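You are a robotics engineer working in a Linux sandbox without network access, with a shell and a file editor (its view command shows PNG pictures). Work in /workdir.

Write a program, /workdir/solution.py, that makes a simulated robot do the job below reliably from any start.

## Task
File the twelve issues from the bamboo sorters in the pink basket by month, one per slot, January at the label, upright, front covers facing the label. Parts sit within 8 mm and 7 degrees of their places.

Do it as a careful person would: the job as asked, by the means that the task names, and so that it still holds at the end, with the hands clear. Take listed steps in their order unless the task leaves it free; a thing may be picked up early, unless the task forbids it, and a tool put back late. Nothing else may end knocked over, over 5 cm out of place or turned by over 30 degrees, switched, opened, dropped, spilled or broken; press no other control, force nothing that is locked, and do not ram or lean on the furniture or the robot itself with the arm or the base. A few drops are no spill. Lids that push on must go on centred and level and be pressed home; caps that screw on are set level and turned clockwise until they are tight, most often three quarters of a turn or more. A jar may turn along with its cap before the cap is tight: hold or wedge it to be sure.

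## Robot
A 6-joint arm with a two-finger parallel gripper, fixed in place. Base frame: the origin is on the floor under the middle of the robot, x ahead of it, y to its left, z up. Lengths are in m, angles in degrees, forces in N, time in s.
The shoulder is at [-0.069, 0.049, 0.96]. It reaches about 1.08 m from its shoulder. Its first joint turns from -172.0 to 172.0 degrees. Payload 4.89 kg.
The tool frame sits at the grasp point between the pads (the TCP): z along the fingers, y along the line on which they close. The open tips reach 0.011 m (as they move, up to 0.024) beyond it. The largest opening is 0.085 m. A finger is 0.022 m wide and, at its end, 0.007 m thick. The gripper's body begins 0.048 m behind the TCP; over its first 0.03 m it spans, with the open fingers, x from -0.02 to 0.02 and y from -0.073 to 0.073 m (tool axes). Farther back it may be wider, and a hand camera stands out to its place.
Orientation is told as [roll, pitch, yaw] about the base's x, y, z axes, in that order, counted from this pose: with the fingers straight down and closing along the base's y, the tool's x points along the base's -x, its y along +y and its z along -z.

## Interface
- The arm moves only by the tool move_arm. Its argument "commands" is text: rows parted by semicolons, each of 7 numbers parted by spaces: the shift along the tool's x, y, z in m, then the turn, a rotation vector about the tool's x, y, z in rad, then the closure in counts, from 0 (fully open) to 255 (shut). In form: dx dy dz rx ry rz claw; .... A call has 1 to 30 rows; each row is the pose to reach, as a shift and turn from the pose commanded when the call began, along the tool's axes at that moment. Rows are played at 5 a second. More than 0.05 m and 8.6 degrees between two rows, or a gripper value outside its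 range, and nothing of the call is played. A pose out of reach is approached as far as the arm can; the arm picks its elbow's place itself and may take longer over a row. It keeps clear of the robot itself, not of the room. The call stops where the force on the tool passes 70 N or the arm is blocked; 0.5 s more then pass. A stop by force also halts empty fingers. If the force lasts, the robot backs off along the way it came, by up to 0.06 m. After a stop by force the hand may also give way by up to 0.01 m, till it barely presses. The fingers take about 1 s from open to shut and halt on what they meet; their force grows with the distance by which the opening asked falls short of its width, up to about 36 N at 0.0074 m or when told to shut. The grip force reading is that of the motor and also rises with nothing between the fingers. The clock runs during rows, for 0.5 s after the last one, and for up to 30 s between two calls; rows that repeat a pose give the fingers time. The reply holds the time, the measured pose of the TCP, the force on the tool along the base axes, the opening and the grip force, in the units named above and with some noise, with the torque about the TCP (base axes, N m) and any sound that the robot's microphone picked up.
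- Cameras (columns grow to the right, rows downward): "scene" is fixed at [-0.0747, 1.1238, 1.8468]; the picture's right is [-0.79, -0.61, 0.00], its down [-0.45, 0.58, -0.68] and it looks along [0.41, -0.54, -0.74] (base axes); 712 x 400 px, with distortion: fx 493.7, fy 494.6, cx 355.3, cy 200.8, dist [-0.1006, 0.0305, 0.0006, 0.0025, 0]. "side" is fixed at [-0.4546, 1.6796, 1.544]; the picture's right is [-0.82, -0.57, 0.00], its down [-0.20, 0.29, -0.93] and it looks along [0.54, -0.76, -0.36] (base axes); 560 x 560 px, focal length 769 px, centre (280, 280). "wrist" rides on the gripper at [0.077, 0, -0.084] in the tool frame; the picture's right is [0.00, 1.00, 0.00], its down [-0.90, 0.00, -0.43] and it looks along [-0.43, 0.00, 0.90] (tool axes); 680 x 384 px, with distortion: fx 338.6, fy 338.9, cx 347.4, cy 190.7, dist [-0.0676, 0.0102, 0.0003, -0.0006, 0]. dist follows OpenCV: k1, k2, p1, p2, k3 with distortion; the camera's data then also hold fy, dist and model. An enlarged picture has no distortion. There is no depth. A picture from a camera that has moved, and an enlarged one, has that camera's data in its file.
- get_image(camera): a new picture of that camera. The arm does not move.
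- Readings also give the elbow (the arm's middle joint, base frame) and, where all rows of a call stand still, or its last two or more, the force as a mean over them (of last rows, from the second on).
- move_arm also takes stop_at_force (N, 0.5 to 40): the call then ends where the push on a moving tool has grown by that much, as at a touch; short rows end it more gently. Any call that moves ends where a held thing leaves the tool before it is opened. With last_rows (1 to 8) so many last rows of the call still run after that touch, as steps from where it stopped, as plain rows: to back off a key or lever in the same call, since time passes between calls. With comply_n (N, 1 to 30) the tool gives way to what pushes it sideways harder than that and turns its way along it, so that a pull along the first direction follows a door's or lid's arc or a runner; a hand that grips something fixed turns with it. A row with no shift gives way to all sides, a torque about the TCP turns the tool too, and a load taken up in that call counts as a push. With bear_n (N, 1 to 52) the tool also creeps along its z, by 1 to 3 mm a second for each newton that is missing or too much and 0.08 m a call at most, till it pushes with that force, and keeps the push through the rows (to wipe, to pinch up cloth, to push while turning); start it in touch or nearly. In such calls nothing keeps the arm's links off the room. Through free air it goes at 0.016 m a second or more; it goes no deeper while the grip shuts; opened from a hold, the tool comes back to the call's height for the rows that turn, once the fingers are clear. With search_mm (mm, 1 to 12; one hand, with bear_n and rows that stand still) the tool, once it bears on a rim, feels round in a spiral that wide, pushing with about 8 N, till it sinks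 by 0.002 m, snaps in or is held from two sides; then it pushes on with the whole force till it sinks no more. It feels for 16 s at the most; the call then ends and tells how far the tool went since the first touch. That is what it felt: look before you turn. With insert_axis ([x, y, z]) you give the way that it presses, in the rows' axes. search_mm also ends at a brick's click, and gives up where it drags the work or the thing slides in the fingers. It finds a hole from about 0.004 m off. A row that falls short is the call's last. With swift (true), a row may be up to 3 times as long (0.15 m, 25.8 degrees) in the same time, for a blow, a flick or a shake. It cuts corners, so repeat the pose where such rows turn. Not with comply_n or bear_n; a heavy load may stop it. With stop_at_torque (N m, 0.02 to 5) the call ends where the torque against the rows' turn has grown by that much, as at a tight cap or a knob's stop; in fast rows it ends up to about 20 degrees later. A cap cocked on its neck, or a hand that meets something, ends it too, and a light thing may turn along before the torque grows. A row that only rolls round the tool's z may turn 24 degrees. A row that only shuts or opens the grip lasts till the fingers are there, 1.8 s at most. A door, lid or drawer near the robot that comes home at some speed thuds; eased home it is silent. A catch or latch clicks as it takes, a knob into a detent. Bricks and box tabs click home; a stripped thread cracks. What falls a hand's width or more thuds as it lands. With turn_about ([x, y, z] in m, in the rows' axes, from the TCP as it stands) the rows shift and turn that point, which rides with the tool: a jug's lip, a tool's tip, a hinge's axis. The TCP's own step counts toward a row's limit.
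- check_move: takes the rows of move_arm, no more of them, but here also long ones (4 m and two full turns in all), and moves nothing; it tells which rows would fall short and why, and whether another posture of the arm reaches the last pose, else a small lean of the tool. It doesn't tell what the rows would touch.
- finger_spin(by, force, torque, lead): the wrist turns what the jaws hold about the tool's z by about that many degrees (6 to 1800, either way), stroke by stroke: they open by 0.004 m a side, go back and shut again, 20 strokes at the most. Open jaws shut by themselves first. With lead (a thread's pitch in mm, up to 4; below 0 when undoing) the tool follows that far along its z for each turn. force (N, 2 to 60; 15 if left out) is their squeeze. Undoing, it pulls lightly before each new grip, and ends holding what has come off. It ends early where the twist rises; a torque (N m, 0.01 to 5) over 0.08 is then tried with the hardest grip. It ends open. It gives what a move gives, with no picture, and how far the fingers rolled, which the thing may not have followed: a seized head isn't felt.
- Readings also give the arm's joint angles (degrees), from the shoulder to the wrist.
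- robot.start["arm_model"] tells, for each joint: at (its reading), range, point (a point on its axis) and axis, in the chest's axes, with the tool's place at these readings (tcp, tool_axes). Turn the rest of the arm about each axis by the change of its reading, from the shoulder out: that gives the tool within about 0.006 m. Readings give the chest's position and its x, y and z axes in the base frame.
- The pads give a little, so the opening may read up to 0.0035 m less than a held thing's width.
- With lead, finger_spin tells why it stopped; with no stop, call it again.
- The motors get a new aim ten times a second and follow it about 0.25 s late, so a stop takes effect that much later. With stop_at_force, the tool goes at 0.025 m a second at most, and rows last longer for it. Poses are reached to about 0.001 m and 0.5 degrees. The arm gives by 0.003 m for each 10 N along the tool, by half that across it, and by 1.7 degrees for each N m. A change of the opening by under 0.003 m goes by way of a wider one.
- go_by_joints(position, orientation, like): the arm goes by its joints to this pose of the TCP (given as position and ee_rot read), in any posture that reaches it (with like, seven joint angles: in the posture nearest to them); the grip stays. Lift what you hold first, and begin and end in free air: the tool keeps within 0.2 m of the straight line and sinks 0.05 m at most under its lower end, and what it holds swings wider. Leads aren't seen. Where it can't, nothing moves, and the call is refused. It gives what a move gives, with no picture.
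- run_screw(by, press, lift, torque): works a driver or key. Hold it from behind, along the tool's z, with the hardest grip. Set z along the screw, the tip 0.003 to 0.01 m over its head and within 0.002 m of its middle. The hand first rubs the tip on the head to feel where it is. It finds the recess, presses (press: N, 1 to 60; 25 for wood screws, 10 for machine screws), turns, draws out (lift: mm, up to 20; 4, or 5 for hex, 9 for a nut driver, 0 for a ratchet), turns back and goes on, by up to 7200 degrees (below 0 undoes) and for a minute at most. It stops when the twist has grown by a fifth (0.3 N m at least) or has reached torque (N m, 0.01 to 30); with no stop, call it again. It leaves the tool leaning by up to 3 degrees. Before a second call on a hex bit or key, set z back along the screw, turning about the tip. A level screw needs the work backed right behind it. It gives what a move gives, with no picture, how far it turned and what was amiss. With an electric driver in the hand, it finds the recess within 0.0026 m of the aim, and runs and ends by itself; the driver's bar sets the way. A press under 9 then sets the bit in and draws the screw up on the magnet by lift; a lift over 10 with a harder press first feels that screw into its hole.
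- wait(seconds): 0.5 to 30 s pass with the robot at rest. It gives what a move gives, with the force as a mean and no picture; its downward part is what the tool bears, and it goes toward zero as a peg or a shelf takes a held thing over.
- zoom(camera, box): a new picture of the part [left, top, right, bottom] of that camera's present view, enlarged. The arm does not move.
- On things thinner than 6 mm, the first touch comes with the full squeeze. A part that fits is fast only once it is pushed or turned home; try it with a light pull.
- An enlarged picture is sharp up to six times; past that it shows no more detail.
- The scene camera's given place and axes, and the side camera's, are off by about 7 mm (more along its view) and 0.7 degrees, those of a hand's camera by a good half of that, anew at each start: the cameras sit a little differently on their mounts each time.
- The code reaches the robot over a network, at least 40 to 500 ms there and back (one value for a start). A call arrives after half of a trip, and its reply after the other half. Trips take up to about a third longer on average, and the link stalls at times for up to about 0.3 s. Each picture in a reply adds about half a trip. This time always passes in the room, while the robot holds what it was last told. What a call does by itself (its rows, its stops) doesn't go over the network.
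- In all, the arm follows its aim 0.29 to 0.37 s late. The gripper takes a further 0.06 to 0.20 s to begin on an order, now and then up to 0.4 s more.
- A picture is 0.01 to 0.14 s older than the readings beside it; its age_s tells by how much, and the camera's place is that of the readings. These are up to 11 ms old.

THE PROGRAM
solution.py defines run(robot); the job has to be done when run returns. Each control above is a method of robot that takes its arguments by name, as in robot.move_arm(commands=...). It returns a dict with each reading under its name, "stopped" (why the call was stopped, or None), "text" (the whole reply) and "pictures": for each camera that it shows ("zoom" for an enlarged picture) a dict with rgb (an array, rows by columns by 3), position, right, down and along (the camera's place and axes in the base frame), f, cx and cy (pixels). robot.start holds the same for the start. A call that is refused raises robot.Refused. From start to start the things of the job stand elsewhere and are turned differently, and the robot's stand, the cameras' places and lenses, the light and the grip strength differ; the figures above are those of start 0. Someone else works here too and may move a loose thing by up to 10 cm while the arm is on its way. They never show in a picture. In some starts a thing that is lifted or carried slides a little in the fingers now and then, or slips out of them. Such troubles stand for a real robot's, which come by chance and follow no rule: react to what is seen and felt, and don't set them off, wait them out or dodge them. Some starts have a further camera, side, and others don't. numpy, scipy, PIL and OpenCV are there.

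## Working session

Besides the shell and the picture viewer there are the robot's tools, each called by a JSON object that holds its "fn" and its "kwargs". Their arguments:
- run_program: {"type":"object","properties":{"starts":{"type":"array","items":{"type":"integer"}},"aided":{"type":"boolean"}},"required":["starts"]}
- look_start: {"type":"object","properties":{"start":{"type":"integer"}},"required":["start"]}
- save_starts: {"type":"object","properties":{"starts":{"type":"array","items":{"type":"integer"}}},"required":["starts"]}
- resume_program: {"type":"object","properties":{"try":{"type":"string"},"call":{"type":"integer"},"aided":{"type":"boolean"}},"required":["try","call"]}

Start 0 reads:
time: 0.0
position: [0.0793, 0.4256, 1.0564]
ee_rot: [0.0, 0.0, 0.0]
contact_force: [-0.5, 0.8, 0.1]
wrist_torque: [0.0, 0.04, 0.02]
finger_gap: 0.0852
grip_force: 0.0
joint angles: [69.1, -10.8, 0.0, 112.4, 101.7, 90.0, 69.1]
elbow: [0.0224, -0.0744, 1.3796]
chest position: [-0.0001, 0.0, 0.9599]
chest axes: [[1.0, 0.0, 0.0], [0.0, 1.0, 0.0], [0.0, 0.0, 1.0]]
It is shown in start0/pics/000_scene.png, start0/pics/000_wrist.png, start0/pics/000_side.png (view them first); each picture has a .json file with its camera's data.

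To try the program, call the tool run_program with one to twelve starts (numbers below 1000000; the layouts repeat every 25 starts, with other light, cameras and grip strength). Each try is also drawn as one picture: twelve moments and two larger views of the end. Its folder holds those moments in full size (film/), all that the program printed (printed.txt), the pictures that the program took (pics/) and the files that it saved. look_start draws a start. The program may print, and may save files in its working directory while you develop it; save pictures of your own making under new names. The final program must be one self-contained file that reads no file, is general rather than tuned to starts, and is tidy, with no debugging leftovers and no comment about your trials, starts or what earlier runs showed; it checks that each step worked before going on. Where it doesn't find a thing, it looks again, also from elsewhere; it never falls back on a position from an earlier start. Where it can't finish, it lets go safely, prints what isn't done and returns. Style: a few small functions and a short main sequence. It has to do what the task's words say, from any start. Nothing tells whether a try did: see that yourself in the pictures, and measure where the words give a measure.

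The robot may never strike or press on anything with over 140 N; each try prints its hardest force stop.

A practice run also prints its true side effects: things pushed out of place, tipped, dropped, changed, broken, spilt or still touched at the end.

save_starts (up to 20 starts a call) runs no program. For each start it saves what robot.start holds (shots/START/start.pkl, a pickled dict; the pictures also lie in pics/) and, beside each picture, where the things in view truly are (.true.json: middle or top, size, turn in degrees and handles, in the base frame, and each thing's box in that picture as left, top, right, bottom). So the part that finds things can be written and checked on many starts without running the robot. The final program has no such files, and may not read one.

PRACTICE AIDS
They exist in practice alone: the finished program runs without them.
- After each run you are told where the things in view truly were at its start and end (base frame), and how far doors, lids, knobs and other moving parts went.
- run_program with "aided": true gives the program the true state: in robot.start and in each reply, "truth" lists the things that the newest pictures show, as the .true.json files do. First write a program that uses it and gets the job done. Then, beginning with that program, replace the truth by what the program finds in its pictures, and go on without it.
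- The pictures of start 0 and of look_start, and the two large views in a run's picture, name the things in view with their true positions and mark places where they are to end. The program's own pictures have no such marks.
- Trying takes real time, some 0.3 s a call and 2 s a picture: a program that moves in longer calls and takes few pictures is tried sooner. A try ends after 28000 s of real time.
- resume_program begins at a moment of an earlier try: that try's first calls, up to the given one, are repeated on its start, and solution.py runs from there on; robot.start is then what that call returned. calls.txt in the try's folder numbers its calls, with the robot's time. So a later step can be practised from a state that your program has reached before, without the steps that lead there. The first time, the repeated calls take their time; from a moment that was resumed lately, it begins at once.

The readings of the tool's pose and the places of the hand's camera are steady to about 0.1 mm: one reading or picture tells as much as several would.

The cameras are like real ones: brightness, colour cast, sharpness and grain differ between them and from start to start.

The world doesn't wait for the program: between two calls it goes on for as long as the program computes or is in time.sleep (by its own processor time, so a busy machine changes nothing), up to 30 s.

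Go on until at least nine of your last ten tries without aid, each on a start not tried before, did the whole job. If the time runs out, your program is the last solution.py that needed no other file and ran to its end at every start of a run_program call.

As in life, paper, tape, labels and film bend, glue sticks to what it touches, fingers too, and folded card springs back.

```bash
cd /workdir; ls -laR . | head -50; cat start0/pics/*.json; nproc; python3 -c "import numpy, scipy, cv2, PIL, sys; print(sys.version, numpy.__version__, scipy.__version__, cv2.__version__, PIL.__version__)"
```

```text
.:
total 16
drwxr-xr-x  4 agent agent 4096 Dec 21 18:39 .
drwxr-xr-x 22 root  root  4096 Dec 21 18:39 ..
drwxr-xr-x  2 agent agent 4096 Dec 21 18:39 pics
drwxr-xr-x  3 agent agent 4096 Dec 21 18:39 start0

./pics:
total 8
drwxr-xr-x 2 agent agent 4096 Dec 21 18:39 .
drwxr-xr-x 4 agent agent 4096 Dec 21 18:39 ..

./start0:
total 12
drwxr-xr-x 3 agent agent 4096 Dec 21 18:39 .
drwxr-xr-x 4 agent agent 4096 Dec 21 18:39 ..
drwxr-xr-x 2 agent agent 4096 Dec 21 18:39 pics

./start0/pics:
total 1176
drwxr-xr-x 2 agent agent   4096 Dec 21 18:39 .
drwxr-xr-x 3 agent agent   4096 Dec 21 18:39 ..
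-rw-r--r-- 1 agent agent    278 Jan  1  1970 000_scene.json
-rw-r--r-- 1 agent agent 410517 Jan  1  1970 000_scene.png
-rw-r--r-- 1 agent agent    199 Jan  1  1970 000_side.json
-rw-r--r-- 1 agent agent 443203 Jan  1  1970 000_side.png
-rw-r--r-- 1 agent agent    270 Jan  1  1970 000_wrist.json
-rw-r--r-- 1 agent agent 319622 Jan  1  1970 000_wrist.png
{"position": [-0.0747, 1.1238, 1.8468], "right": [-0.7913, -0.6115, 0.0], "down": [-0.4499, 0.5822, -0.6772], "along": [0.4141, -0.5359, -0.7358], "f": 493.7, "cx": 355.3, "cy": 200.8, "fy": 494.6, "dist": [-0.1006, 0.0305, 0.0006, 0.0025, 0], "model": "radial", "age_s": 0.032}{"position": [-0.4546, 1.6796, 1.544], "right": [-0.8185, -0.5745, 0.0], "down": [-0.2047, 0.2917, -0.9343], "along": [0.5368, -0.7647, -0.3564], "f": 769.3, "cx": 280.0, "cy": 280.0, "age_s": 0.017}{"position": [0.0023, 0.4263, 1.14], "right": [0.0003, 1.0, 0.0005], "down": [0.903, -0.0005, 0.4297], "along": [0.4297, 0.0003, -0.903], "f": 338.6, "cx": 347.4, "cy": 190.7, "fy": 338.9, "dist": [-0.0676, 0.0102, 0.0003, -0.0006, 0], "model": "radial", "age_s": 0.028}2
3.13.15 (main, Aug  5 2026, 12:25:43) [GCC 15.3.0] 2.3.5 1.16.1 4.12.0 12.3.0
```

View /workdir/start0/pics/000_scene.png

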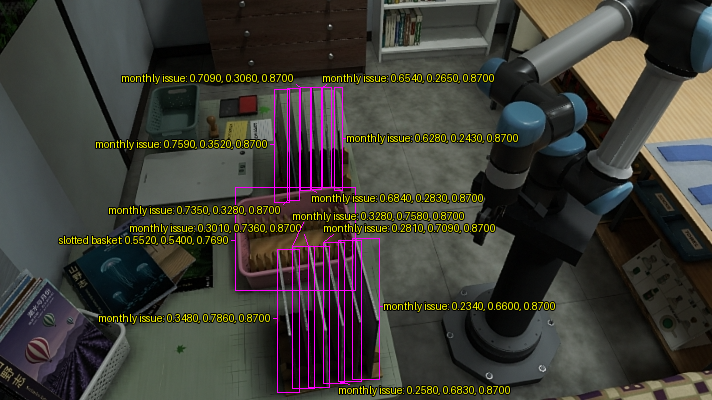

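View /workdir/start0/pics/000_wrist.png

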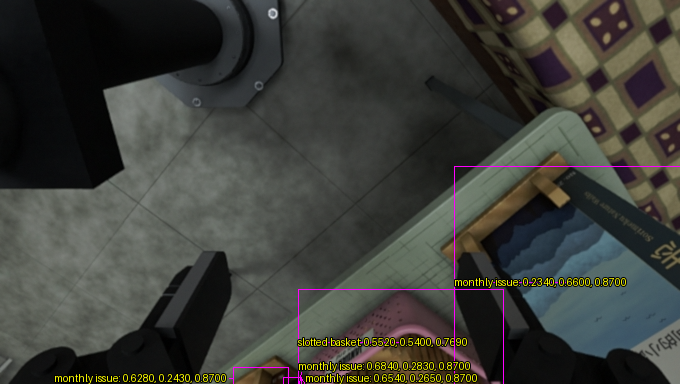

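View /workdir/start0/pics/000_side.png

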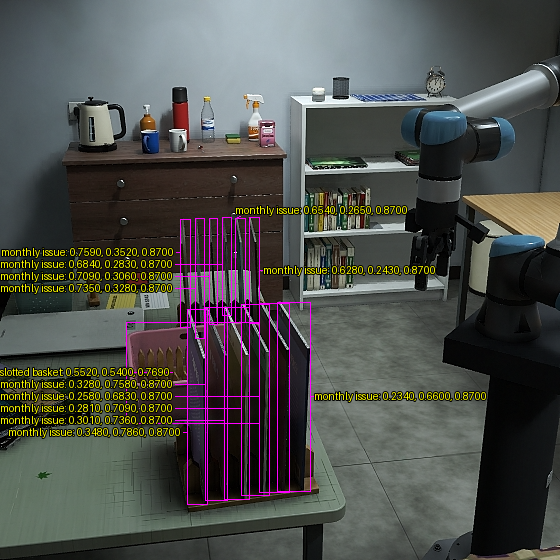

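{"fn": "save_starts", "kwargs": {"starts": [0,1,2,3,4,5,6,7,8,9,10,11]}}

```text
shots/0: start.pkl, pics/000_scene.true.json, pics/000_wrist.true.json, pics/000_side.true.json
shots/1: start.pkl, pics/000_scene.true.json, pics/000_wrist.true.json, pics/000_side.true.json
shots/2: start.pkl, pics/000_scene.true.json, pics/000_wrist.true.json, pics/000_side.true.json
shots/3: start.pkl, pics/000_scene.true.json, pics/000_wrist.true.json, pics/000_side.true.json
shots/4: start.pkl, pics/000_scene.true.json, pics/000_wrist.true.json, pics/000_side.true.json
shots/5: start.pkl, pics/000_scene.true.json, pics/000_wrist.true.json, pics/000_side.true.json
shots/6: start.pkl, pics/000_scene.true.json, pics/000_wrist.true.json, pics/000_side.true.json
shots/7: start.pkl, pics/000_scene.true.json, pics/000_wrist.true.json, pics/000_side.true.json
shots/8: start.pkl, pics/000_scene.true.json, pics/000_wrist.true.json, pics/000_side.true.json
shots/9: start.pkl, pics/000_scene.true.json, pics/000_wrist.true.json, pics/000_side.true.json
shots/10: start.pkl, pics/000_scene.true.json, pics/000_wrist.true.json, pics/000_side.true.json
shots/11: start.pkl, pics/000_scene.true.json, pics/000_wrist.true.json, pics/000_side.true.json
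```

{"fn": "look_start", "kwargs": {"start": 1}}

```text
time: 0.0
position: [0.2129, 0.5203, 1.1154]
ee_rot: [0.0, 0.0, 0.0]
contact_force: [1.3, 0.4, 0.2]
wrist_torque: [0.01, 0.01, -0.02]
finger_gap: 0.085
grip_force: 0.0
joint angles: [59.3, 4.6, 0.0, 89.2, 93.8, 90.0, 59.3]
elbow: [0.0721, 0.0308, 1.3856]
chest position: [0.0, -0.0001, 0.9599]
chest axes: [[1.0, 0.0, 0.0], [0.0, 1.0, 0.0], [0.0, 0.0, 1.0]]
pictures: runs/002_start1/pics/000_scene.png, runs/002_start1/pics/000_wrist.png, runs/002_start1/pics/000_side.png
```

```bash
cd /workdir; ls -R shots | head -60; cat shots/0/pics/000_scene.true.json; echo; python3 -c "
import pickle
d=pickle.load(open('shots/0/start.pkl','rb'))
for k,v in d.items():
    if k=='pictures':
        for c,p in v.items():
            print(c,{a:(b if a!='rgb' else b.shape) for a,b in p.items()})
    else: print(k,repr(v))
"
```

```text
shots:
0
1
10
11
2
3
4
5
6
7
8
9

shots/0:
pics
start.pkl

shots/0/pics:
000_scene.json
000_scene.png
000_scene.true.json
000_side.json
000_side.png
000_side.true.json
000_wrist.json
000_wrist.png
000_wrist.true.json

shots/1:
pics
start.pkl

shots/1/pics:
000_scene.json
000_scene.png
000_scene.true.json
000_side.json
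000_side.png
000_side.true.json
000_wrist.json
000_wrist.png
000_wrist.true.json

shots/10:
pics
start.pkl

shots/10/pics:
000_scene.json
000_scene.png
000_scene.true.json
000_side.json
000_side.png
000_side.true.json
000_wrist.json
000_wrist.png
000_wrist.true.json

shots/11:
{"time_s": 0.0, "things": [{"name": "slotted basket", "centre": [0.552, 0.54, 0.769], "size": [0.271, 0.313, 0.098], "yaw": -42.0, "tilt": 0, "foot_top_z": [0.72, 0.818], "box": [235, 187, 355, 290]}, {"name": "monthly issue", "centre": [0.234, 0.66, 0.87], "size": [0.205, 0.005, 0.275], "yaw": -41.0, "tilt": 1, "foot_top_z": [0.732, 1.007], "box": [352, 238, 379, 379]}, {"name": "monthly issue", "centre": [0.258, 0.683, 0.87], "size": [0.205, 0.005, 0.275], "yaw": -41.0, "tilt": 1, "foot_top_z": [0.732, 1.007], "box": [338, 240, 361, 381]}, {"name": "monthly issue", "centre": [0.281, 0.709, 0.87], "size": [0.205, 0.005, 0.275], "yaw": 139.0, "tilt": 1, "foot_top_z": [0.732, 1.007], "box": [323, 242, 344, 383]}, {"name": "monthly issue", "centre": [0.301, 0.736, 0.87], "size": [0.205, 0.005, 0.275], "yaw": 139.0, "tilt": 1, "foot_top_z": [0.732, 1.007], "box": [308, 246, 329, 387]}, {"name": "monthly issue", "centre": [0.328, 0.758, 0.87], "size": [0.205, 0.005, 0.275], "yaw": -41.0, "tilt": 1, "foot_top_z": [0.732, 1.007], "box": [292, 246, 314, 388]}, {"name": "monthly issue", "centre": [0.348, 0.786, 0.87], "size": [0.205, 0.005, 0.275], "yaw": -41.0, "tilt": 1, "foot_top_z": [0.732, 1.007], "box": [277, 249, 299, 392]}, {"name": "monthly issue", "centre": [0.628, 0.243, 0.87], "size": [0.205, 0.005, 0.275], "yaw": -49.0, "tilt": 1, "foot_top_z": [0.732, 1.007], "box": [334, 87, 342, 190]}, {"name": "monthly issue", "centre": [0.654, 0.265, 0.87], "size": [0.205, 0.005, 0.275], "yaw": -49.0, "tilt":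 1, "foot_top_z": [0.732, 1.007], "box": [322, 87, 331, 187]}, {"name": "monthly issue", "centre": [0.684, 0.283, 0.87], "size": [0.205, 0.005, 0.275], "yaw": 131.0, "tilt": 1, "foot_top_z": [0.732, 1.007], "box": [311, 87, 321, 189]}, {"name": "monthly issue", "centre": [0.709, 0.306, 0.87], "size": [0.205, 0.005, 0.275], "yaw": -49.0, "tilt": 1, "foot_top_z": [0.732, 1.007], "box": [300, 87, 310, 190]}, {"name": "monthly issue", "centre": [0.735, 0.328, 0.87], "size": [0.205, 0.005, 0.275], "yaw": -49.0, "tilt": 1, "foot_top_z": [0.732, 1.007], "box": [287, 88, 299, 200]}, {"name": "monthly issue", "centre": [0.759, 0.352, 0.87], "size": [0.205, 0.005, 0.275], "yaw": -49.0, "tilt": 1, "foot_top_z": [0.732, 1.007], "box": [274, 89, 289, 202]}]}
stopped None
text 'time: 0.0\nposition: [0.0793, 0.4256, 1.0564]\nee_rot: [0.0, 0.0, 0.0]\ncontact_force: [-0.5, 0.8, 0.1]\nwrist_torque: [0.0, 0.04, 0.02]\nfinger_gap: 0.0852\ngrip_force: 0.0\njoint angles: [69.1, -10.8, 0.0, 112.4, 101.7, 90.0, 69.1]\nelbow: [0.0224, -0.0744, 1.3796]\nchest position: [-0.0001, 0.0, 0.9599]\nchest axes: [[1.0, 0.0, 0.0], [0.0, 1.0, 0.0], [0.0, 0.0, 1.0]]'
time 0.0
position [0.0793, 0.4256, 1.0564]
ee_rot [0.0, 0.0, 0.0]
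contact_force [-0.5, 0.8, 0.1]
wrist_torque [0.0, 0.04, 0.02]
finger_gap 0.0852
grip_force 0.0
joint angles [69.1, -10.8, 0.0, 112.4, 101.7, 90.0, 69.1]
elbow [0.0224, -0.0744, 1.3796]
chest position [-0.0001, 0.0, 0.9599]
chest axes [[1.0, 0.0, 0.0], [0.0, 1.0, 0.0], [0.0, 0.0, 1.0]]
scene {'position': array([-0.0747,  1.1238,  1.8468]), 'right': array([-0.7913, -0.6115,  0.    ]), 'down': array([-0.4499,  0.5822, -0.6772]), 'along': array([ 0.4141, -0.5359, -0.7358]), 'f': 493.7, 'cx': 355.3, 'cy': 200.8, 'fy': 494.6, 'dist': array([-0.1006,  0.0305,  0.0006,  0.0025,  0.    ]), 'model': 'radial', 'age_s': 0.032, 'rgb': (400, 712, 3)}
wrist {'position': array([0.0023, 0.4263, 1.14  ]), 'right': array([3.e-04, 1.e+00, 5.e-04]), 'down': array([ 9.030e-01, -5.000e-04,  4.297e-01]), 'along': array([ 4.297e-01,  3.000e-04, -9.030e-01]), 'f': 338.6, 'cx': 347.4, 'cy': 190.7, 'fy': 338.9, 'dist': array([-0.0676,  0.0102,  0.0003, -0.0006,  0.    ]), 'model': 'radial', 'age_s': 0.028, 'rgb': (384, 680, 3)}
side {'position': array([-0.4546,  1.6796,  1.544 ]), 'right': array([-0.8185, -0.5745,  0.    ]), 'down': array([-0.2047,  0.2917, -0.9343]), 'along': array([ 0.5368, -0.7647, -0.3564]), 'f': 769.3, 'cx': 280.0, 'cy': 280.0, 'age_s': 0.017, 'rgb': (560, 560, 3)}
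arm_model {'at': [69.11, -10.79, 0.0, 112.44, 101.66, 90.0, 69.11], 'range': [[-170.0, 170.0], [-95.0, 112.0], [0.0, 0.0], [2.0, 164.0], [-66.0, 273.0], [-170.0, 170.0], [-175.0, 175.0]], 'point': [[0.06, 0.0, 0.0], [-0.0689, 0.0492, 0.0], [-0.0689, 0.0492, 0.0], [0.0251, -0.0718, 0.4175], [0.162, 0.2869, 0.3383], [0.0433, 0.3322, 0.3383], [0.079, 0.4256, 0.2383]], 'axis': [[0.0, 0.0, 1.0], [-0.9343, 0.3565, 0.0], [0.0, 0.0, 0.0], [-0.9343, 0.3565, 0.0], [0.9343, -0.3565, 0.0], [-0.3565, -0.9343, 0.0], [0.0, 0.0, -1.0]], 'slides': [False, False, False, False, False, False, False], 'tcp': [0.079, 0.4256, 0.0962], 'tool_axes': [[-1.0, 0.0, 0.0], [0.0, 1.0, 0.0], [0.0, 0.0, -1.0]]}
```

View /workdir/runs/002_start1/pics/000_scene.png

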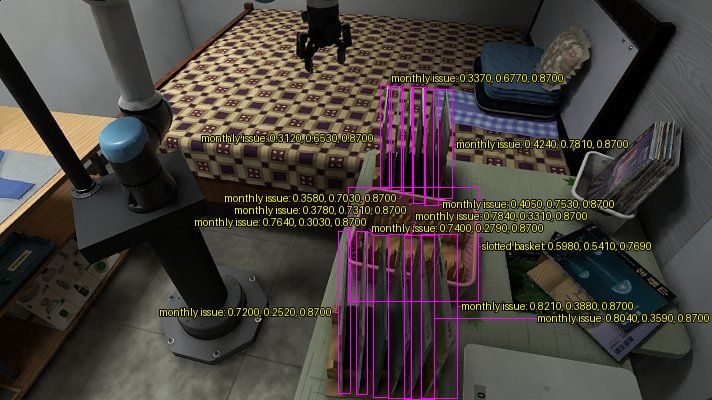

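```bash
cd /workdir; mkdir -p dev view; cat > dev/sheet.py <<'E'
import sys, cv2, numpy as np
def sheet(files, out, cols=3, scale=1.0):
    ims=[]
    for f in files:
        im=cv2.imread(f) if isinstance(f,str) else f
        if scale!=1: im=cv2.resize(im,None,fx=scale,fy=scale,interpolation=cv2.INTER_AREA if scale<1 else cv2.INTER_CUBIC)
        ims.append(im)
    h=max(i.shape[0] for i in ims); w=max(i.shape[1] for i in ims)
    rows=(len(ims)+cols-1)//cols
    S=np.zeros((h*rows,w*cols,3),np.uint8)
    for k,i in enumerate(ims):
        S[k//cols*h:k//cols*h+i.shape[0],k%cols*w:k%cols*w+i.shape[1]]=i
    cv2.imwrite(out,S)
if __name__=='__main__':
    sheet(sys.argv[4:],sys.argv[1],int(sys.argv[2]),float(sys.argv[3]))
E
python3 dev/sheet.py view/a.png 3 0.9 $(for i in 0 1 2 3 4 5 6 7 8 9 10 11; do echo shots/$i/pics/000_scene.png; done)
python3 - <<'E'
import json,pickle,numpy as np
for s in range(12):
    d=pickle.load(open(f'shots/{s}/start.pkl','rb'))
    print(s,d['position'],d['ee_rot'],d['pictures']['scene']['position'],d['pictures']['scene']['f'],d['pictures']['scene']['rgb'].shape,d['pictures']['wrist']['f'],d['pictures']['wrist']['rgb'].shape,list(d['pictures']), d['chest position'])
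    t=json.load(open(f'shots/{s}/pics/000_scene.true.json'))['things']
    for x in t:
        if x['name']!='monthly issue': print('   ',x)
    print('   ',[(x['centre'],x['yaw'],x['size'][1]) for x in t if x['name']=='monthly issue'])
E
```

```text
0 [0.0793, 0.4256, 1.0564] [0.0, 0.0, 0.0] [-0.0747  1.1238  1.8468] 493.7 (400, 712, 3) 338.6 (384, 680, 3) ['scene', 'wrist', 'side'] [-0.0001, 0.0, 0.9599]
    {'name': 'slotted basket', 'centre': [0.552, 0.54, 0.769], 'size': [0.271, 0.313, 0.098], 'yaw': -42.0, 'tilt': 0, 'foot_top_z': [0.72, 0.818], 'box': [235, 187, 355, 290]}
    [([0.234, 0.66, 0.87], -41.0, 0.005), ([0.258, 0.683, 0.87], -41.0, 0.005), ([0.281, 0.709, 0.87], 139.0, 0.005), ([0.301, 0.736, 0.87], 139.0, 0.005), ([0.328, 0.758, 0.87], -41.0, 0.005), ([0.348, 0.786, 0.87], -41.0, 0.005), ([0.628, 0.243, 0.87], -49.0, 0.005), ([0.654, 0.265, 0.87], -49.0, 0.005), ([0.684, 0.283, 0.87], 131.0, 0.005), ([0.709, 0.306, 0.87], -49.0, 0.005), ([0.735, 0.328, 0.87], -49.0, 0.005), ([0.759, 0.352, 0.87], -49.0, 0.005)]
1 [0.2129, 0.5203, 1.1154] [0.0, 0.0, 0.0] [1.0226 0.0802 1.5347] 375.5 (400, 712, 3) 338.6 (384, 680, 3) ['scene', 'wrist', 'side'] [0.0, -0.0001, 0.9599]
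    {'name': 'slotted basket', 'centre': [0.598, 0.541, 0.769], 'size': [0.271, 0.313, 0.098], 'yaw': -48.0, 'tilt': 0, 'foot_top_z': [0.72, 0.818], 'box': [348, 187, 478, 301]}
    [([0.312, 0.653, 0.87], -40.0, 0.005), ([0.337, 0.677, 0.87], -40.0, 0.005), ([0.358, 0.703, 0.87], 140.0, 0.005), ([0.378, 0.731, 0.87], 140.0, 0.005), ([0.405, 0.753, 0.87], -40.0, 0.005), ([0.424, 0.781, 0.87], -40.0, 0.005), ([0.72, 0.252, 0.87], -36.0, 0.005), ([0.74, 0.279, 0.87], -36.0, 0.005), ([0.764, 0.303, 0.87], 144.0, 0.005), ([0.784, 0.331, 0.87], -36.0, 0.005), ([0.804, 0.359, 0.87], -36.0, 0.005), ([0.821, 0.388, 0.87], -36.0, 0.005)]
2 [0.5209, 0.2065, 1.0668] [0.0, 0.0, 0.0] [-0.0681  1.1593  1.7675] 493.7 (400, 712, 3) 338.6 (384, 680, 3) ['scene', 'wrist', 'side'] [-0.0002, -0.0001, 0.9601]
    {'name': 'slotted basket', 'centre': [0.54, 0.514, 0.769], 'size': [0.271, 0.313, 0.098], 'yaw': -46.0, 'tilt': 0, 'foot_top_z': [0.72, 0.818], 'box': [242, 209, 364, 314]}
    {'name': 'bamboo sorter', 'centre': [0.731, 0.277, 0.757], 'size': [0.21, 0.232, 0.074], 'yaw': -43.0, 'tilt': 0, 'foot_top_z': [0.72, 0.794], 'box': [266, 167, 347, 224]}
    [([0.256, 0.636, 0.87], -50.0, 0.005), ([0.284, 0.655, 0.87], -50.0, 0.005), ([0.31, 0.677, 0.87], 130.0, 0.005), ([0.334, 0.702, 0.87], 130.0, 0.005), ([0.363, 0.719, 0.87], -50.0, 0.005), ([0.387, 0.743, 0.87], -50.0, 0.005), ([0.674, 0.219, 0.87], -43.0, 0.005), ([0.697, 0.244, 0.87], -43.0, 0.005), ([0.724, 0.265, 0.87], 137.0, 0.005), ([0.747, 0.29, 0.87], -43.0, 0.005), ([0.77, 0.315, 0.87], -43.0, 0.005), ([0.791, 0.342, 0.87], -43.0, 0.005)]
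3 [0.5583, 0.1961, 1.102] [0.0, 0.0, 0.0] [1.0696 0.0726 1.5187] 375.5 (400, 712, 3) 338.6 (384, 680, 3) ['scene', 'wrist', 'side'] [-0.0, -0.0001, 0.96]
    {'name': 'slotted basket', 'centre': [0.605, 0.478, 0.769], 'size': [0.271, 0.313, 0.098], 'yaw': -46.0, 'tilt': 0, 'foot_top_z': [0.72, 0.818], 'box': [351, 188, 491, 312]}
    {'name': 'bamboo sorter', 'centre': [0.756, 0.238, 0.757], 'size': [0.21, 0.232, 0.074], 'yaw': -39.0, 'tilt': 0, 'foot_top_z': [0.72, 0.794], 'box': [291, 302, 420, 409]}
    [([0.303, 0.593, 0.87], -50.0, 0.005), ([0.331, 0.613, 0.87], -50.0, 0.005), ([0.357, 0.634, 0.87], 130.0, 0.005), ([0.381, 0.658, 0.87], 130.0, 0.005), ([0.411, 0.676, 0.87], -50.0, 0.005), ([0.435, 0.7, 0.87], -50.0, 0.005), ([0.702, 0.177, 0.87], -39.0, 0.005), ([0.724, 0.203, 0.87], -39.0, 0.005), ([0.75, 0.225, 0.87], 141.0, 0.005), ([0.771, 0.252, 0.87], -39.0, 0.005), ([0.793, 0.278, 0.87], -39.0, 0.005), ([0.812, 0.306, 0.87], -39.0, 0.005)]
4 [0.3051, 0.4771, 1.0982] [0.0, 0.0, 0.0] [1.2582 0.0274 1.8855] 493.7 (400, 712, 3) 338.6 (384, 680, 3) ['scene', 'wrist', 'side'] [-0.0003, 0.0001, 0.9601]
    {'name': 'slotted basket', 'centre': [0.664, 0.527, 0.769], 'size': [0.271, 0.313, 0.098], 'yaw': -46.0, 'tilt': 0, 'foot_top_z': [0.72, 0.818], 'box': [352, 197, 486, 315]}
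    {'name': 'bamboo sorter', 'centre': [0.414, 0.675, 0.757], 'size': [0.21, 0.232, 0.074], 'yaw': -45.0, 'tilt': 0, 'foot_top_z': [0.72, 0.794], 'box': [371, 160, 458, 220]}
    [([0.349, 0.615, 0.87], -45.0, 0.005), ([0.375, 0.637, 0.87], -45.0, 0.005), ([0.399, 0.661, 0.87], 135.0, 0.005), ([0.421, 0.687, 0.87], 135.0, 0.005), ([0.45, 0.706, 0.87], -45.0, 0.005), ([0.472, 0.733, 0.87], -45.0, 0.005), ([0.761, 0.209, 0.87], -35.0, 0.005), ([0.781, 0.237, 0.87], -35.0, 0.005), ([0.805, 0.261, 0.87], 145.0, 0.005), ([0.825, 0.289, 0.87], -35.0, 0.005), ([0.844, 0.317, 0.87], -35.0, 0.005), ([0.861, 0.347, 0.87], -35.0, 0.005)]
5 [0.2463, 0.4322, 1.0683] [0.0, 0.0, 0.0] [0.9362 0.0429 1.4952] 386.5 (400, 712, 3) 338.6 (384, 680, 3) ['scene', 'wrist', 'side'] [0.0001, -0.0001, 0.96]
    {'name': 'slotted basket', 'centre': [0.443, 0.552, 0.769], 'size': [0.271, 0.313, 0.098], 'yaw': -50.0, 'tilt': 0, 'foot_top_z': [0.72, 0.818], 'box': [353, 187, 491, 303]}
    {'name': 'bamboo sorter', 'centre': [0.224, 0.723, 0.757], 'size': [0.21, 0.232, 0.074], 'yaw': -42.0, 'tilt': 0, 'foot_top_z': [0.72, 0.794], 'box': [379, 156, 459, 214]}
    [([0.162, 0.66, 0.87], -42.0, 0.005), ([0.187, 0.683, 0.87], -42.0, 0.005), ([0.21, 0.708, 0.87], 138.0, 0.005), ([0.231, 0.735, 0.87], 138.0, 0.005), ([0.258, 0.756, 0.87], -42.0, 0.005), ([0.279, 0.783, 0.87], -42.0, 0.005), ([0.589, 0.231, 0.87], -40.0, 0.005), ([0.611, 0.258, 0.87], -40.0, 0.005), ([0.637, 0.28, 0.87], 140.0, 0.005), ([0.659, 0.306, 0.87], -40.0, 0.005), ([0.681, 0.332, 0.87], -40.0, 0.005), ([0.701, 0.36, 0.87], -40.0, 0.005)]
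6 [0.5441, 0.134, 1.0557] [0.0, 0.0, 0.0] [0.1344 0.9573 1.5641] 352.8 (400, 712, 3) 338.6 (384, 680, 3) ['scene', 'wrist', 'side'] [0.0002, -0.0002, 0.96]
    {'name': 'slotted basket', 'centre': [0.583, 0.526, 0.769], 'size': [0.271, 0.313, 0.098], 'yaw': -48.0, 'tilt': 0, 'foot_top_z': [0.72, 0.818], 'box': [240, 179, 366, 283]}
    {'name': 'bamboo sorter', 'centre': [0.752, 0.302, 0.757], 'size': [0.21, 0.232, 0.074], 'yaw': -45.0, 'tilt': 0, 'foot_top_z': [0.72, 0.794], 'box': [269, 141, 345, 195]}
    [([0.309, 0.655, 0.87], -36.0, 0.005), ([0.331, 0.681, 0.87], -36.0, 0.005), ([0.351, 0.709, 0.87], 144.0, 0.005), ([0.368, 0.738, 0.87], 144.0, 0.005), ([0.393, 0.762, 0.87], -36.0, 0.005), ([0.41, 0.792, 0.87], -36.0, 0.005), ([0.692, 0.246, 0.87], -45.0, 0.005), ([0.716, 0.27, 0.87], -45.0, 0.005), ([0.744, 0.29, 0.87], 135.0, 0.005), ([0.768, 0.314, 0.87], -45.0, 0.005), ([0.792, 0.338, 0.87], -45.0, 0.005), ([0.814, 0.364, 0.87], -45.0, 0.005)]
7 [0.3252, 0.5321, 1.0776] [0.0, 0.0, 0.0] [0.8736 0.0893 1.5604] 361.1 (400, 712, 3) 338.6 (384, 680, 3) ['scene', 'wrist', 'side'] [-0.0001, 0.0001, 0.9601]
    {'name': 'slotted basket', 'centre': [0.483, 0.512, 0.769], 'size': [0.271, 0.313, 0.098], 'yaw': -44.0, 'tilt': 0, 'foot_top_z': [0.72, 0.818], 'box': [362, 183, 486, 296]}
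    {'name': 'bamboo sorter', 'centre': [0.27, 0.678, 0.757], 'size': [0.21, 0.232, 0.074], 'yaw': -49.0, 'tilt': 0, 'foot_top_z': [0.72, 0.794], 'box': [379, 149, 462, 205]}
    [([0.201, 0.622, 0.87], -49.0, 0.005), ([0.229, 0.642, 0.87], -49.0, 0.005), ([0.254, 0.664, 0.87], 131.0, 0.005), ([0.278, 0.689, 0.87], 131.0, 0.005), ([0.308, 0.706, 0.87], -49.0, 0.005), ([0.332, 0.731, 0.87], -49.0, 0.005), ([0.58, 0.239, 0.87], -44.0, 0.005), ([0.604, 0.263, 0.87], -44.0, 0.005), ([0.632, 0.284, 0.87], 136.0, 0.005), ([0.655, 0.308, 0.87], -44.0, 0.005), ([0.679, 0.332, 0.87], -44.0, 0.005), ([0.701, 0.359, 0.87], -44.0, 0.005)]
8 [0.5374, 0.3562, 1.0382] [0.0, 0.0, 0.1] [0.1181 1.4918 1.5712] 493.7 (400, 712, 3) 338.6 (384, 680, 3) ['scene', 'wrist', 'side'] [0.0001, 0.0, 0.96]
    {'name': 'slotted basket', 'centre': [0.569, 0.6, 0.769], 'size': [0.271, 0.313, 0.098], 'yaw': -43.0, 'tilt': 0, 'foot_top_z': [0.72, 0.818], 'box': [226, 228, 342, 344]}
    {'name': 'bamboo sorter', 'centre': [0.738, 0.351, 0.757], 'size': [0.21, 0.232, 0.074], 'yaw': -65.0, 'tilt': 0, 'foot_top_z': [0.72, 0.794], 'box': [242, 202, 322, 254]}
    [([0.278, 0.686, 0.87], -45.0, 0.005), ([0.304, 0.708, 0.87], -45.0, 0.005), ([0.328, 0.732, 0.87], 135.0, 0.005), ([0.35, 0.758, 0.87], 135.0, 0.005), ([0.378, 0.778, 0.87], -45.0, 0.005), ([0.4, 0.804, 0.87], -45.0, 0.005), ([0.663, 0.318, 0.87], -65.0, 0.005), ([0.694, 0.333, 0.87], -65.0, 0.005), ([0.727, 0.342, 0.87], 115.0, 0.005), ([0.758, 0.357, 0.87], -65.0, 0.005), ([0.789, 0.371, 0.87], -65.0, 0.005), ([0.818, 0.388, 0.87], -65.0, 0.005)]
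9 [0.071, 0.6108, 1.0586] [0.0, 0.0, 0.0] [-0.058   1.336   2.2817] 493.7 (400, 712, 3) 338.6 (384, 680, 3) ['scene', 'wrist', 'side'] [-0.0001, 0.0002, 0.96]
    {'name': 'slotted basket', 'centre': [0.61, 0.499, 0.769], 'size': [0.271, 0.313, 0.098], 'yaw': -47.0, 'tilt': 0, 'foot_top_z': [0.72, 0.818], 'box': [285, 198, 377, 276]}
    [([0.349, 0.615, 0.87], -45.0, 0.005), ([0.375, 0.637, 0.87], -45.0, 0.005), ([0.399, 0.661, 0.87], 135.0, 0.005), ([0.421, 0.687, 0.87], 135.0, 0.005), ([0.449, 0.707, 0.87], -45.0, 0.005), ([0.471, 0.733, 0.87], -45.0, 0.005), ([0.733, 0.236, 0.87], -49.0, 0.005), ([0.759, 0.258, 0.87], -49.0, 0.005), ([0.788, 0.275, 0.87], 131.0, 0.005), ([0.814, 0.298, 0.87], -49.0, 0.005), ([0.84, 0.32, 0.87], -49.0, 0.005), ([0.864, 0.344, 0.87], -49.0, 0.005)]
10 [0.1338, 0.5443, 1.1395] [0.0, 0.0, 0.0] [0.0903 0.994  1.5489] 364.3 (400, 712, 3) 338.6 (384, 680, 3) ['scene', 'wrist', 'side'] [0.0002, 0.0001, 0.9601]
    {'name': 'slotted basket', 'centre': [0.545, 0.577, 0.769], 'size': [0.271, 0.313, 0.098], 'yaw': -37.0, 'tilt': 0, 'foot_top_z': [0.72, 0.818], 'box': [229, 187, 358, 305]}
    [([0.228, 0.662, 0.87], -45.0, 0.005), ([0.254, 0.684, 0.87], -45.0, 0.005), ([0.278, 0.708, 0.87], 135.0, 0.005), ([0.3, 0.734, 0.87], 135.0, 0.005), ([0.328, 0.754, 0.87], -45.0, 0.005), ([0.35, 0.78, 0.87], -45.0, 0.005), ([0.648, 0.258, 0.87], -43.0, 0.005), ([0.671, 0.283, 0.87], -43.0, 0.005), ([0.698, 0.304, 0.87], 137.0, 0.005), ([0.721, 0.329, 0.87], -43.0, 0.005), ([0.744, 0.354, 0.87], -43.0, 0.005), ([0.765, 0.381, 0.87], -43.0, 0.005)]
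11 [0.321, 0.3591, 1.0864] [0.0, 0.0, 0.0] [0.0197 1.0797 1.4816] 392.6 (400, 712, 3) 338.6 (384, 680, 3) ['scene', 'wrist', 'side'] [-0.0001, 0.0001, 0.9601]
    {'name': 'slotted basket', 'centre': [0.508, 0.569, 0.769], 'size': [0.271, 0.313, 0.098], 'yaw': -42.0, 'tilt': 0, 'foot_top_z': [0.72, 0.818], 'box': [227, 193, 362, 308]}
    [([0.201, 0.694, 0.87], -39.0, 0.005), ([0.225, 0.719, 0.87], -39.0, 0.005), ([0.246, 0.745, 0.87], 141.0, 0.005), ([0.265, 0.773, 0.87], 141.0, 0.005), ([0.291, 0.796, 0.87], -39.0, 0.005), ([0.311, 0.824, 0.87], -39.0, 0.005), ([0.608, 0.278, 0.87], -43.0, 0.005), ([0.632, 0.303, 0.87], -43.0, 0.005), ([0.659, 0.324, 0.87], 137.0, 0.005), ([0.683, 0.349, 0.87], -43.0, 0.005), ([0.706, 0.373, 0.87], -43.0, 0.005), ([0.727, 0.4, 0.87], -43.0, 0.005)]
```

View /workdir/view/a.png

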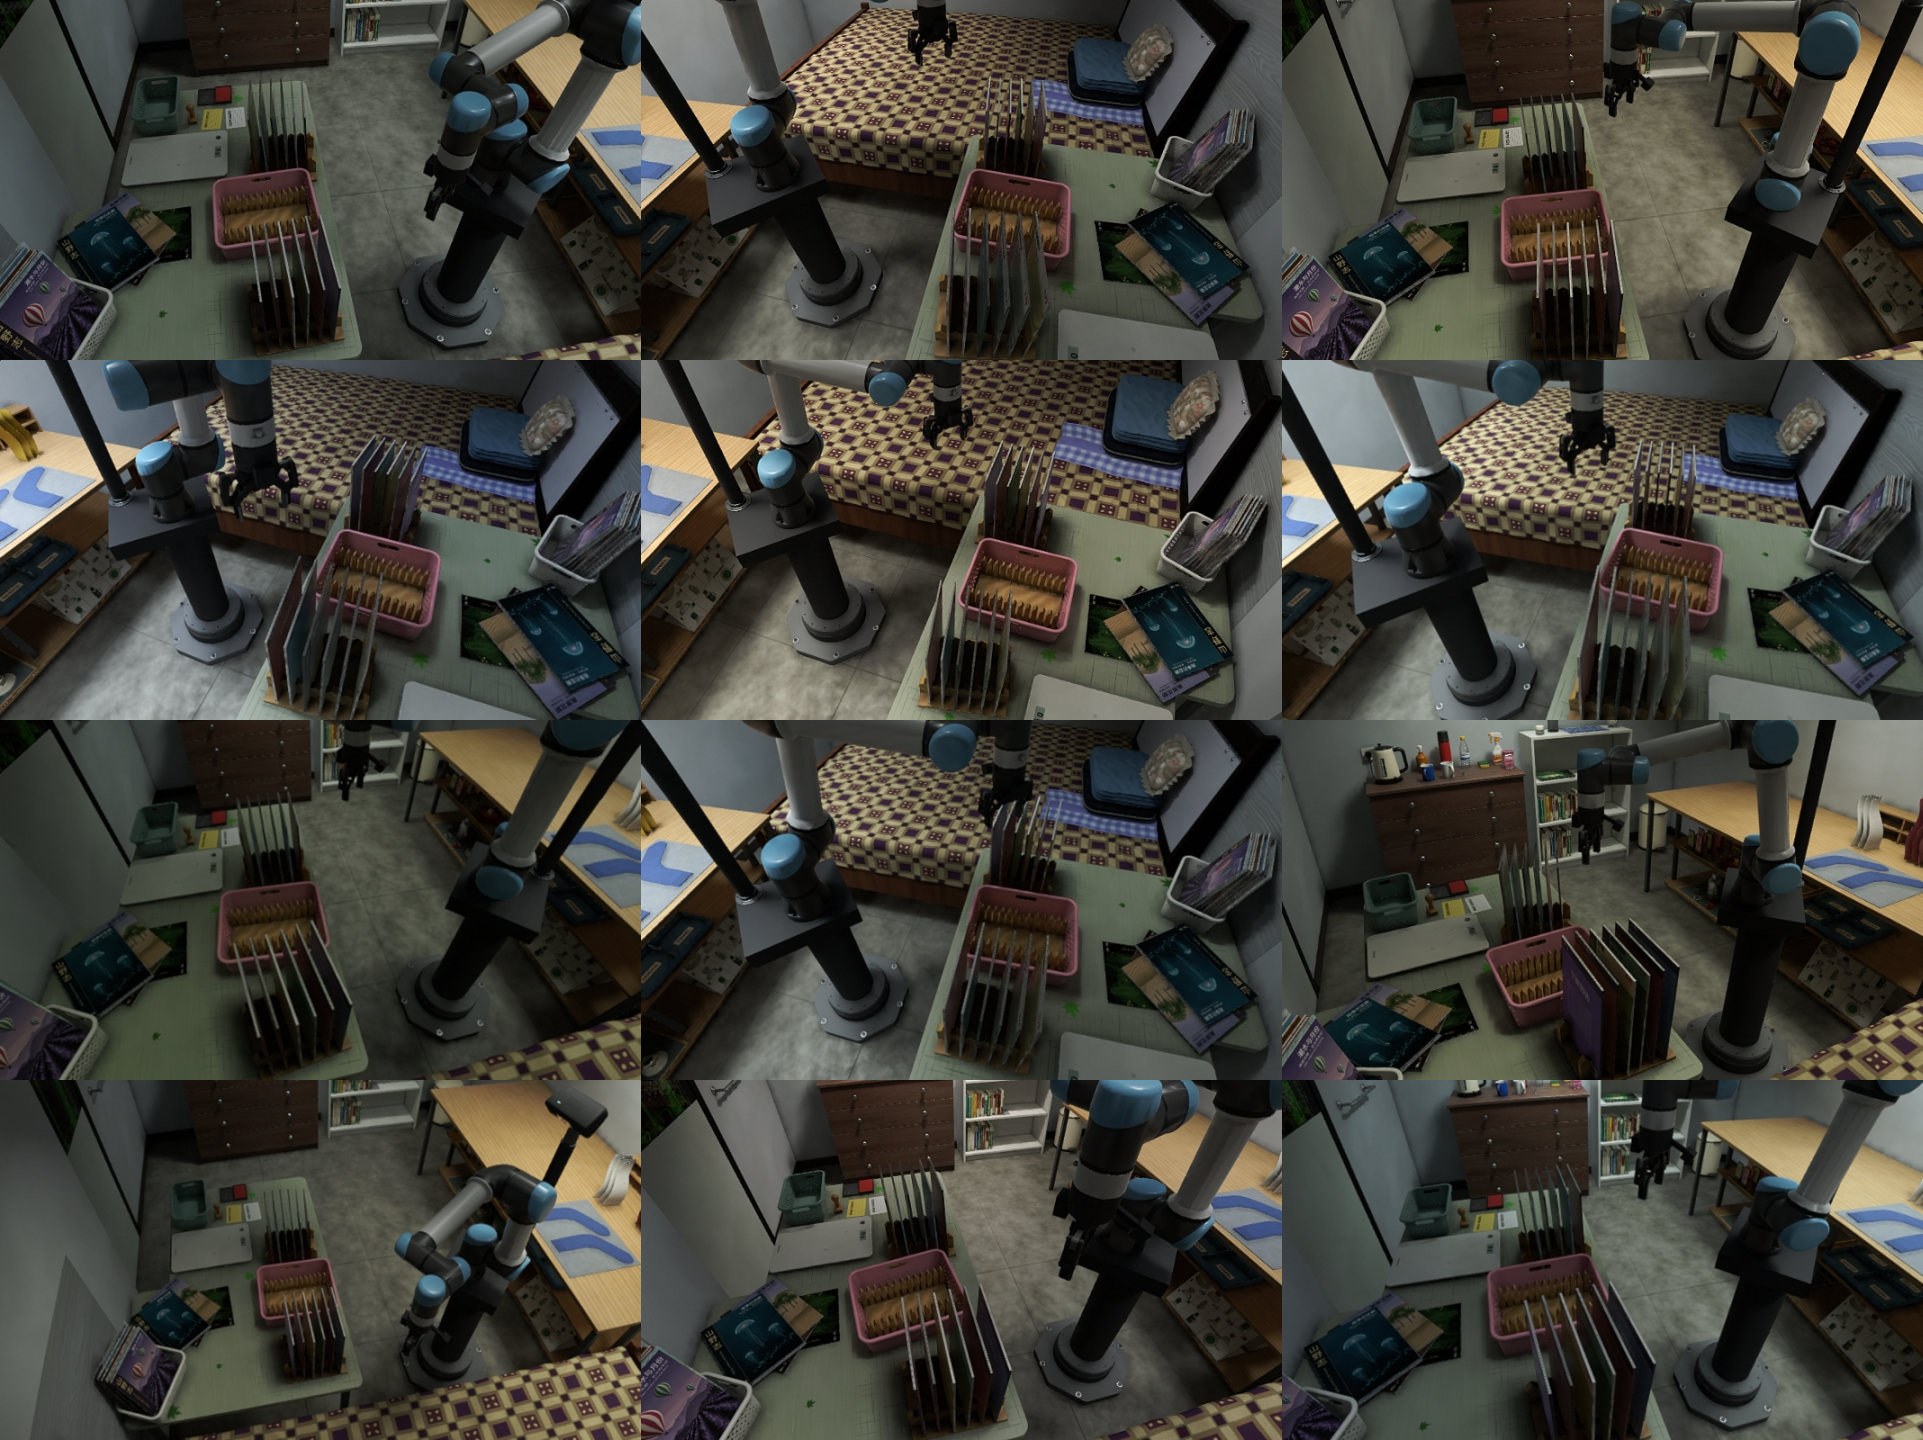

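```bash
cd /workdir; cat > dev/base.py <<'E'
import numpy as np, cv2, pickle
from scipy.spatial.transform import Rotation as Rot, Slerp

DOWN = np.diag([-1.0, 1.0, -1.0])

def tool_axes(ee_rot):
    return Rot.from_euler('xyz', ee_rot, degrees=True).as_matrix() @ DOWN

def orient(yaw, tilt=0.0, roll=0.0):
    return Rot.from_euler('z', yaw, degrees=True).as_matrix() @ DOWN @ Rot.from_euler('yx', [tilt, roll], degrees=True).as_matrix()

class Arm:
    def __init__(s, robot):
        s.r = robot; s.last = robot.start
        s.p = np.array(s.last['position']); s.R = tool_axes(s.last['ee_rot']); s.claw = 0
    def rows(s, way, step=0.045, turn=8.0, claw=None):
        out = []; p0, R0 = s.p, s.R
        for p, R in way:
            p = np.array(p, float)
            rv = Rot.from_matrix(R0.T @ R).as_rotvec()
            n = max(1, int(np.ceil(max(np.linalg.norm(p - p0) / step, np.degrees(np.linalg.norm(rv)) / turn))))
            for k in range(1, n + 1):
                out.append((p0 + (p - p0) * k / n, R0 @ Rot.from_rotvec(rv * k / n).as_matrix()))
            p0, R0 = p, R
        return out
    def go(s, way, claw=None, step=0.045, turn=8.0, **kw):
        if claw is not None: s.claw = claw
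        rows = s.rows(way, step, turn)
        while rows:
            part, rows = rows[:30], rows[30:]
            txt = '; '.join(' '.join('%.5f' % v for v in [*(s.R.T @ (p - s.p)), *Rot.from_matrix(s.R.T @ R).as_rotvec()]) + ' %d' % s.claw for p, R in part)
            s.last = s.r.move_arm(commands=txt, **kw)
            if s.last['stopped']:
                print('STOP', s.last['stopped'])
                s.p = np.array(s.last['position']); s.R = tool_axes(s.last['ee_rot'])
                return s.last
            s.p, s.R = part[-1]
        e = np.array(s.last['position']) - s.p
        print('at', s.p.round(4), 'err', (e * 1000).round(1), s.last['ee_rot'], s.last['joint angles'], s.last['contact_force'], s.last['finger_gap'])
        return s.last

def keep(name, obj):
    pickle.dump(obj, open(name + '.pkl', 'wb'))
E
cat > dev/e1.py <<'E'
def run(robot):
    a = Arm(robot)
    T = robot.start['truth']
    print(T)
    things = T['things'] if isinstance(T, dict) and 'things' in T else T
    b = [t for t in things if t['name'] == 'slotted basket'][0]
    c = np.array(b['centre']); yaw = b['yaw']
    u = np.array([np.cos(np.radians(yaw + 90)), np.sin(np.radians(yaw + 90)), 0])
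    v = np.array([np.cos(np.radians(yaw)), np.sin(np.radians(yaw)), 0])
    r = a.go([(a.p + [0, 0, 0.15], a.R)])
    print(r['text'], list(r['pictures']), r.keys())
    Z = np.array([0, 0, 1.0])
    g = c * [1, 1, 0]
    # camera on robot side looking outward
    a.go([(g - 0.25 * u + 1.2 * Z, orient(yaw + 90))])
    a.go([(g - 0.25 * u + 1.0 * Z, orient(yaw + 90))])
    robot.zoom(camera='wrist', box=[200, 50, 500, 300])
    a.go([(g - 0.25 * u + 1.2 * Z, orient(yaw + 90))])
    a.go([(g - 0.02 * u + 1.1 * Z, orient(yaw + 90, 25))])
    robot.zoom(camera='wrist', box=[200, 50, 500, 300])
    a.go([(g - 0.02 * u + 1.1 * Z, orient(yaw + 90, -25))])
    a.go([(g - 0.25 * u + 1.2 * Z + 0.3 * v, orient(yaw + 90))])
    a.go([(g - 0.25 * u + 1.05 * Z + 0.3 * v, orient(yaw + 90, -25))])
    a.go([(g - 0.25 * u + 1.05 * Z + 0.3 * v, orient(yaw + 90, 25))])
E
cat dev/base.py dev/e1.py > solution.py
```

```text
(no output)
```

{"fn": "run_program", "kwargs": {"starts": [0], "aided": true}}

```text
start 0: the program ran to its end; ended at 21 s after 11 calls; force stops 0; side effects: none; picture: runs/003_start0/film.png
truly, at the start (base frame, m): slotted basket middle [0.552, 0.54, 0.769], turned -42.0 degrees; monthly issue middle [0.234, 0.66, 0.87], turned -41.0 degrees; monthly issue middle [0.258, 0.683, 0.87], turned -41.0 degrees; monthly issue middle [0.281, 0.709, 0.87], turned 139.0 degrees; monthly issue middle [0.301, 0.736, 0.87], turned 139.0 degrees; monthly issue middle [0.328, 0.758, 0.87], turned -41.0 degrees; monthly issue middle [0.348, 0.786, 0.87], turned -41.0 degrees; monthly issue middle [0.628, 0.243, 0.87], turned -49.0 degrees; monthly issue middle [0.654, 0.265, 0.87], turned -49.0 degrees; monthly issue middle [0.684, 0.283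, 0.87], turned 131.0 degrees; monthly issue middle [0.709, 0.306, 0.87], turned -49.0 degrees; monthly issue middle [0.735, 0.328, 0.87], turned -49.0 degrees; monthly issue middle [0.759, 0.352, 0.87], turned -49.0 degrees
truly, at the end (base frame, m): slotted basket middle [0.552, 0.54, 0.769], turned -42.0 degrees; monthly issue middle [0.234, 0.66, 0.87], turned -41.0 degrees; monthly issue middle [0.258, 0.683, 0.87], turned -41.0 degrees; monthly issue middle [0.281, 0.709, 0.87], turned 139.0 degrees; monthly issue middle [0.301, 0.736, 0.87], turned 139.0 degrees; monthly issue middle [0.328, 0.758, 0.87], turned -41.0 degrees; monthly issue middle [0.348, 0.786, 0.87], turned -41.0 degrees; monthly issue middle [0.628, 0.243, 0.87], turned -49.0 degrees; monthly issue middle [0.654, 0.265, 0.87], turned -49.0 degrees; monthly issue middle [0.684, 0.283, 0.87], turned 131.0 degrees; monthly issue middle [0.709, 0.306, 0.87], turned -49.0 degrees; monthly issue middle [0.735, 0.328, 0.87], turned -49.0 degrees; monthly issue middle [0.759, 0.352, 0.87], turned -49.0 degrees; bamboo sorter middle [0.692, 0.294, 0.757], turned -49.0 degrees
75], 'yaw': -49.0, 'tilt': 1, 'foot_top_z': [0.732, 1.007]}, {'name': 'monthly issue', 'centre': [0.684, 0.283, 0.87], 'size': [0.205, 0.005, 0.275], 'yaw': 131.0, 'tilt': 1, 'foot_top_z': [0.732, 1.007]}, {'name': 'monthly issue', 'centre': [0.709, 0.306, 0.87], 'size': [0.205, 0.005, 0.275], 'yaw': -49.0, 'tilt': 1, 'foot_top_z': [0.732, 1.007]}, {'name': 'monthly issue', 'centre': [0.735, 0.328, 0.87], 'size': [0.205, 0.005, 0.275], 'yaw': -49.0, 'tilt': 1, 'foot_top_z': [0.732, 1.007]}, {'name': 'monthly issue', 'centre': [0.759, 0.352, 0.87], 'size': [0.205, 0.005, 0.275], 'yaw': -49.0, 'tilt': 1, 'foot_top_z': [0.732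, 1.007]}]
at [0.0793 0.4256 1.2064] err [-0.7 -1.   0.9] [0.1, -0.1, 0.0] [69.1, -11.1, 0.0, 90.5, 79.5, 90.0, 69.1] [-0.5, -0.3, 0.1] 0.0852
time: 1.6
position: [0.0786, 0.4246, 1.2073]
ee_rot: [0.1, -0.1, 0.0]
contact_force: [-0.5, -0.3, 0.1]
wrist_torque: [-0.01, -0.03, 0.0]
finger_gap: 0.0852
grip_force: 0.1
joint angles: [69.1, -11.1, 0.0, 90.5, 79.5, 90.0, 69.1]
elbow: [0.025, -0.0734, 1.3776]
joints allow a turn about the tool's z of: [100.0, -240.0]
chest position: [-0.0001, 0.0, 0.9599]
chest axes: [[1.0, 0.0, 0.0], [0.0, 1.0, 0.0], [0.0, 0.0, 1.0]] [] dict_keys(['stopped', 'text', 'time', 'position', 'ee_rot', 'contact_force', 'wrist_torque', 'finger_gap', 'grip_force', 'joint angles', 'elbow', "joints allow a turn about the tool's z of", 'chest position', 'chest axes', 'truth', 'pictures'])
at [0.3847 0.3542 1.2   ] err [0.5 2.3 0.6] [0.1, -0.2, 47.9] [31.4, -3.3, 0.0, 84.8, 81.6, 89.8, -16.5] [0.5, 0.1, 0.3] 0.0852
at [0.3847 0.3542 1.    ] err [ 1.1 -0.3 -0.3] [0.1, -0.1, 48.0] [31.1, -0.5, 0.0, 111.9, 111.5, 89.8, -16.9] [0.2, -0.1, 0.4] 0.0852
at [0.3847 0.3542 1.2   ] err [ 0.2 -0.8 -1. ] [0.1, -0.2, 48.0] [31.1, -3.8, 0.0, 85.4, 81.9, 89.9, -16.8] [0.5, -0.7, -0.4] 0.0852
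at [0.5386 0.5251 1.1   ] err [0.4 0.3 1. ] [-0.1, 24.9, 47.9] [38.2, 58.3, 0.0, 4.5, 38.3, 94.2, -8.8] [0.7, -0.4, -0.2] 0.0852
at [0.5386 0.5251 1.1   ] err [ 0.6 -0.2 -0.3] [-0.1, -24.8, 48.0] [34.9, 16.6, 0.0, 86.5, 127.3, 84.6, -12.0] [0.5, 0.0, 0.3] 0.0852
at [0.6077 0.1535 1.2   ] err [-2.3 -0.8 -1.2] [0.0, -0.1, 47.9] [1.9, 8.4, 0.0, 72.7, 81.2, 89.9, -46.0] [0.3, -0.3, -0.1] 0.0852
at [0.6077 0.1535 1.05  ] err [-1.7  0.8 -0.1] [0.1, -24.8, 48.0] [-6.7, 0.5, 0.0, 110.6, 126.0, 69.9, -52.1] [0.2, 0.7, -0.3] 0.0852
at [0.6077 0.1535 1.05  ] err [-0.4  0.   0. ] [-0.1, 24.9, 48.0] [8.7, 22.1, 0.0, 75.3, 77.6, 105.5, -36.6] [-0.6, 1.1, 0.0] 0.0852
```

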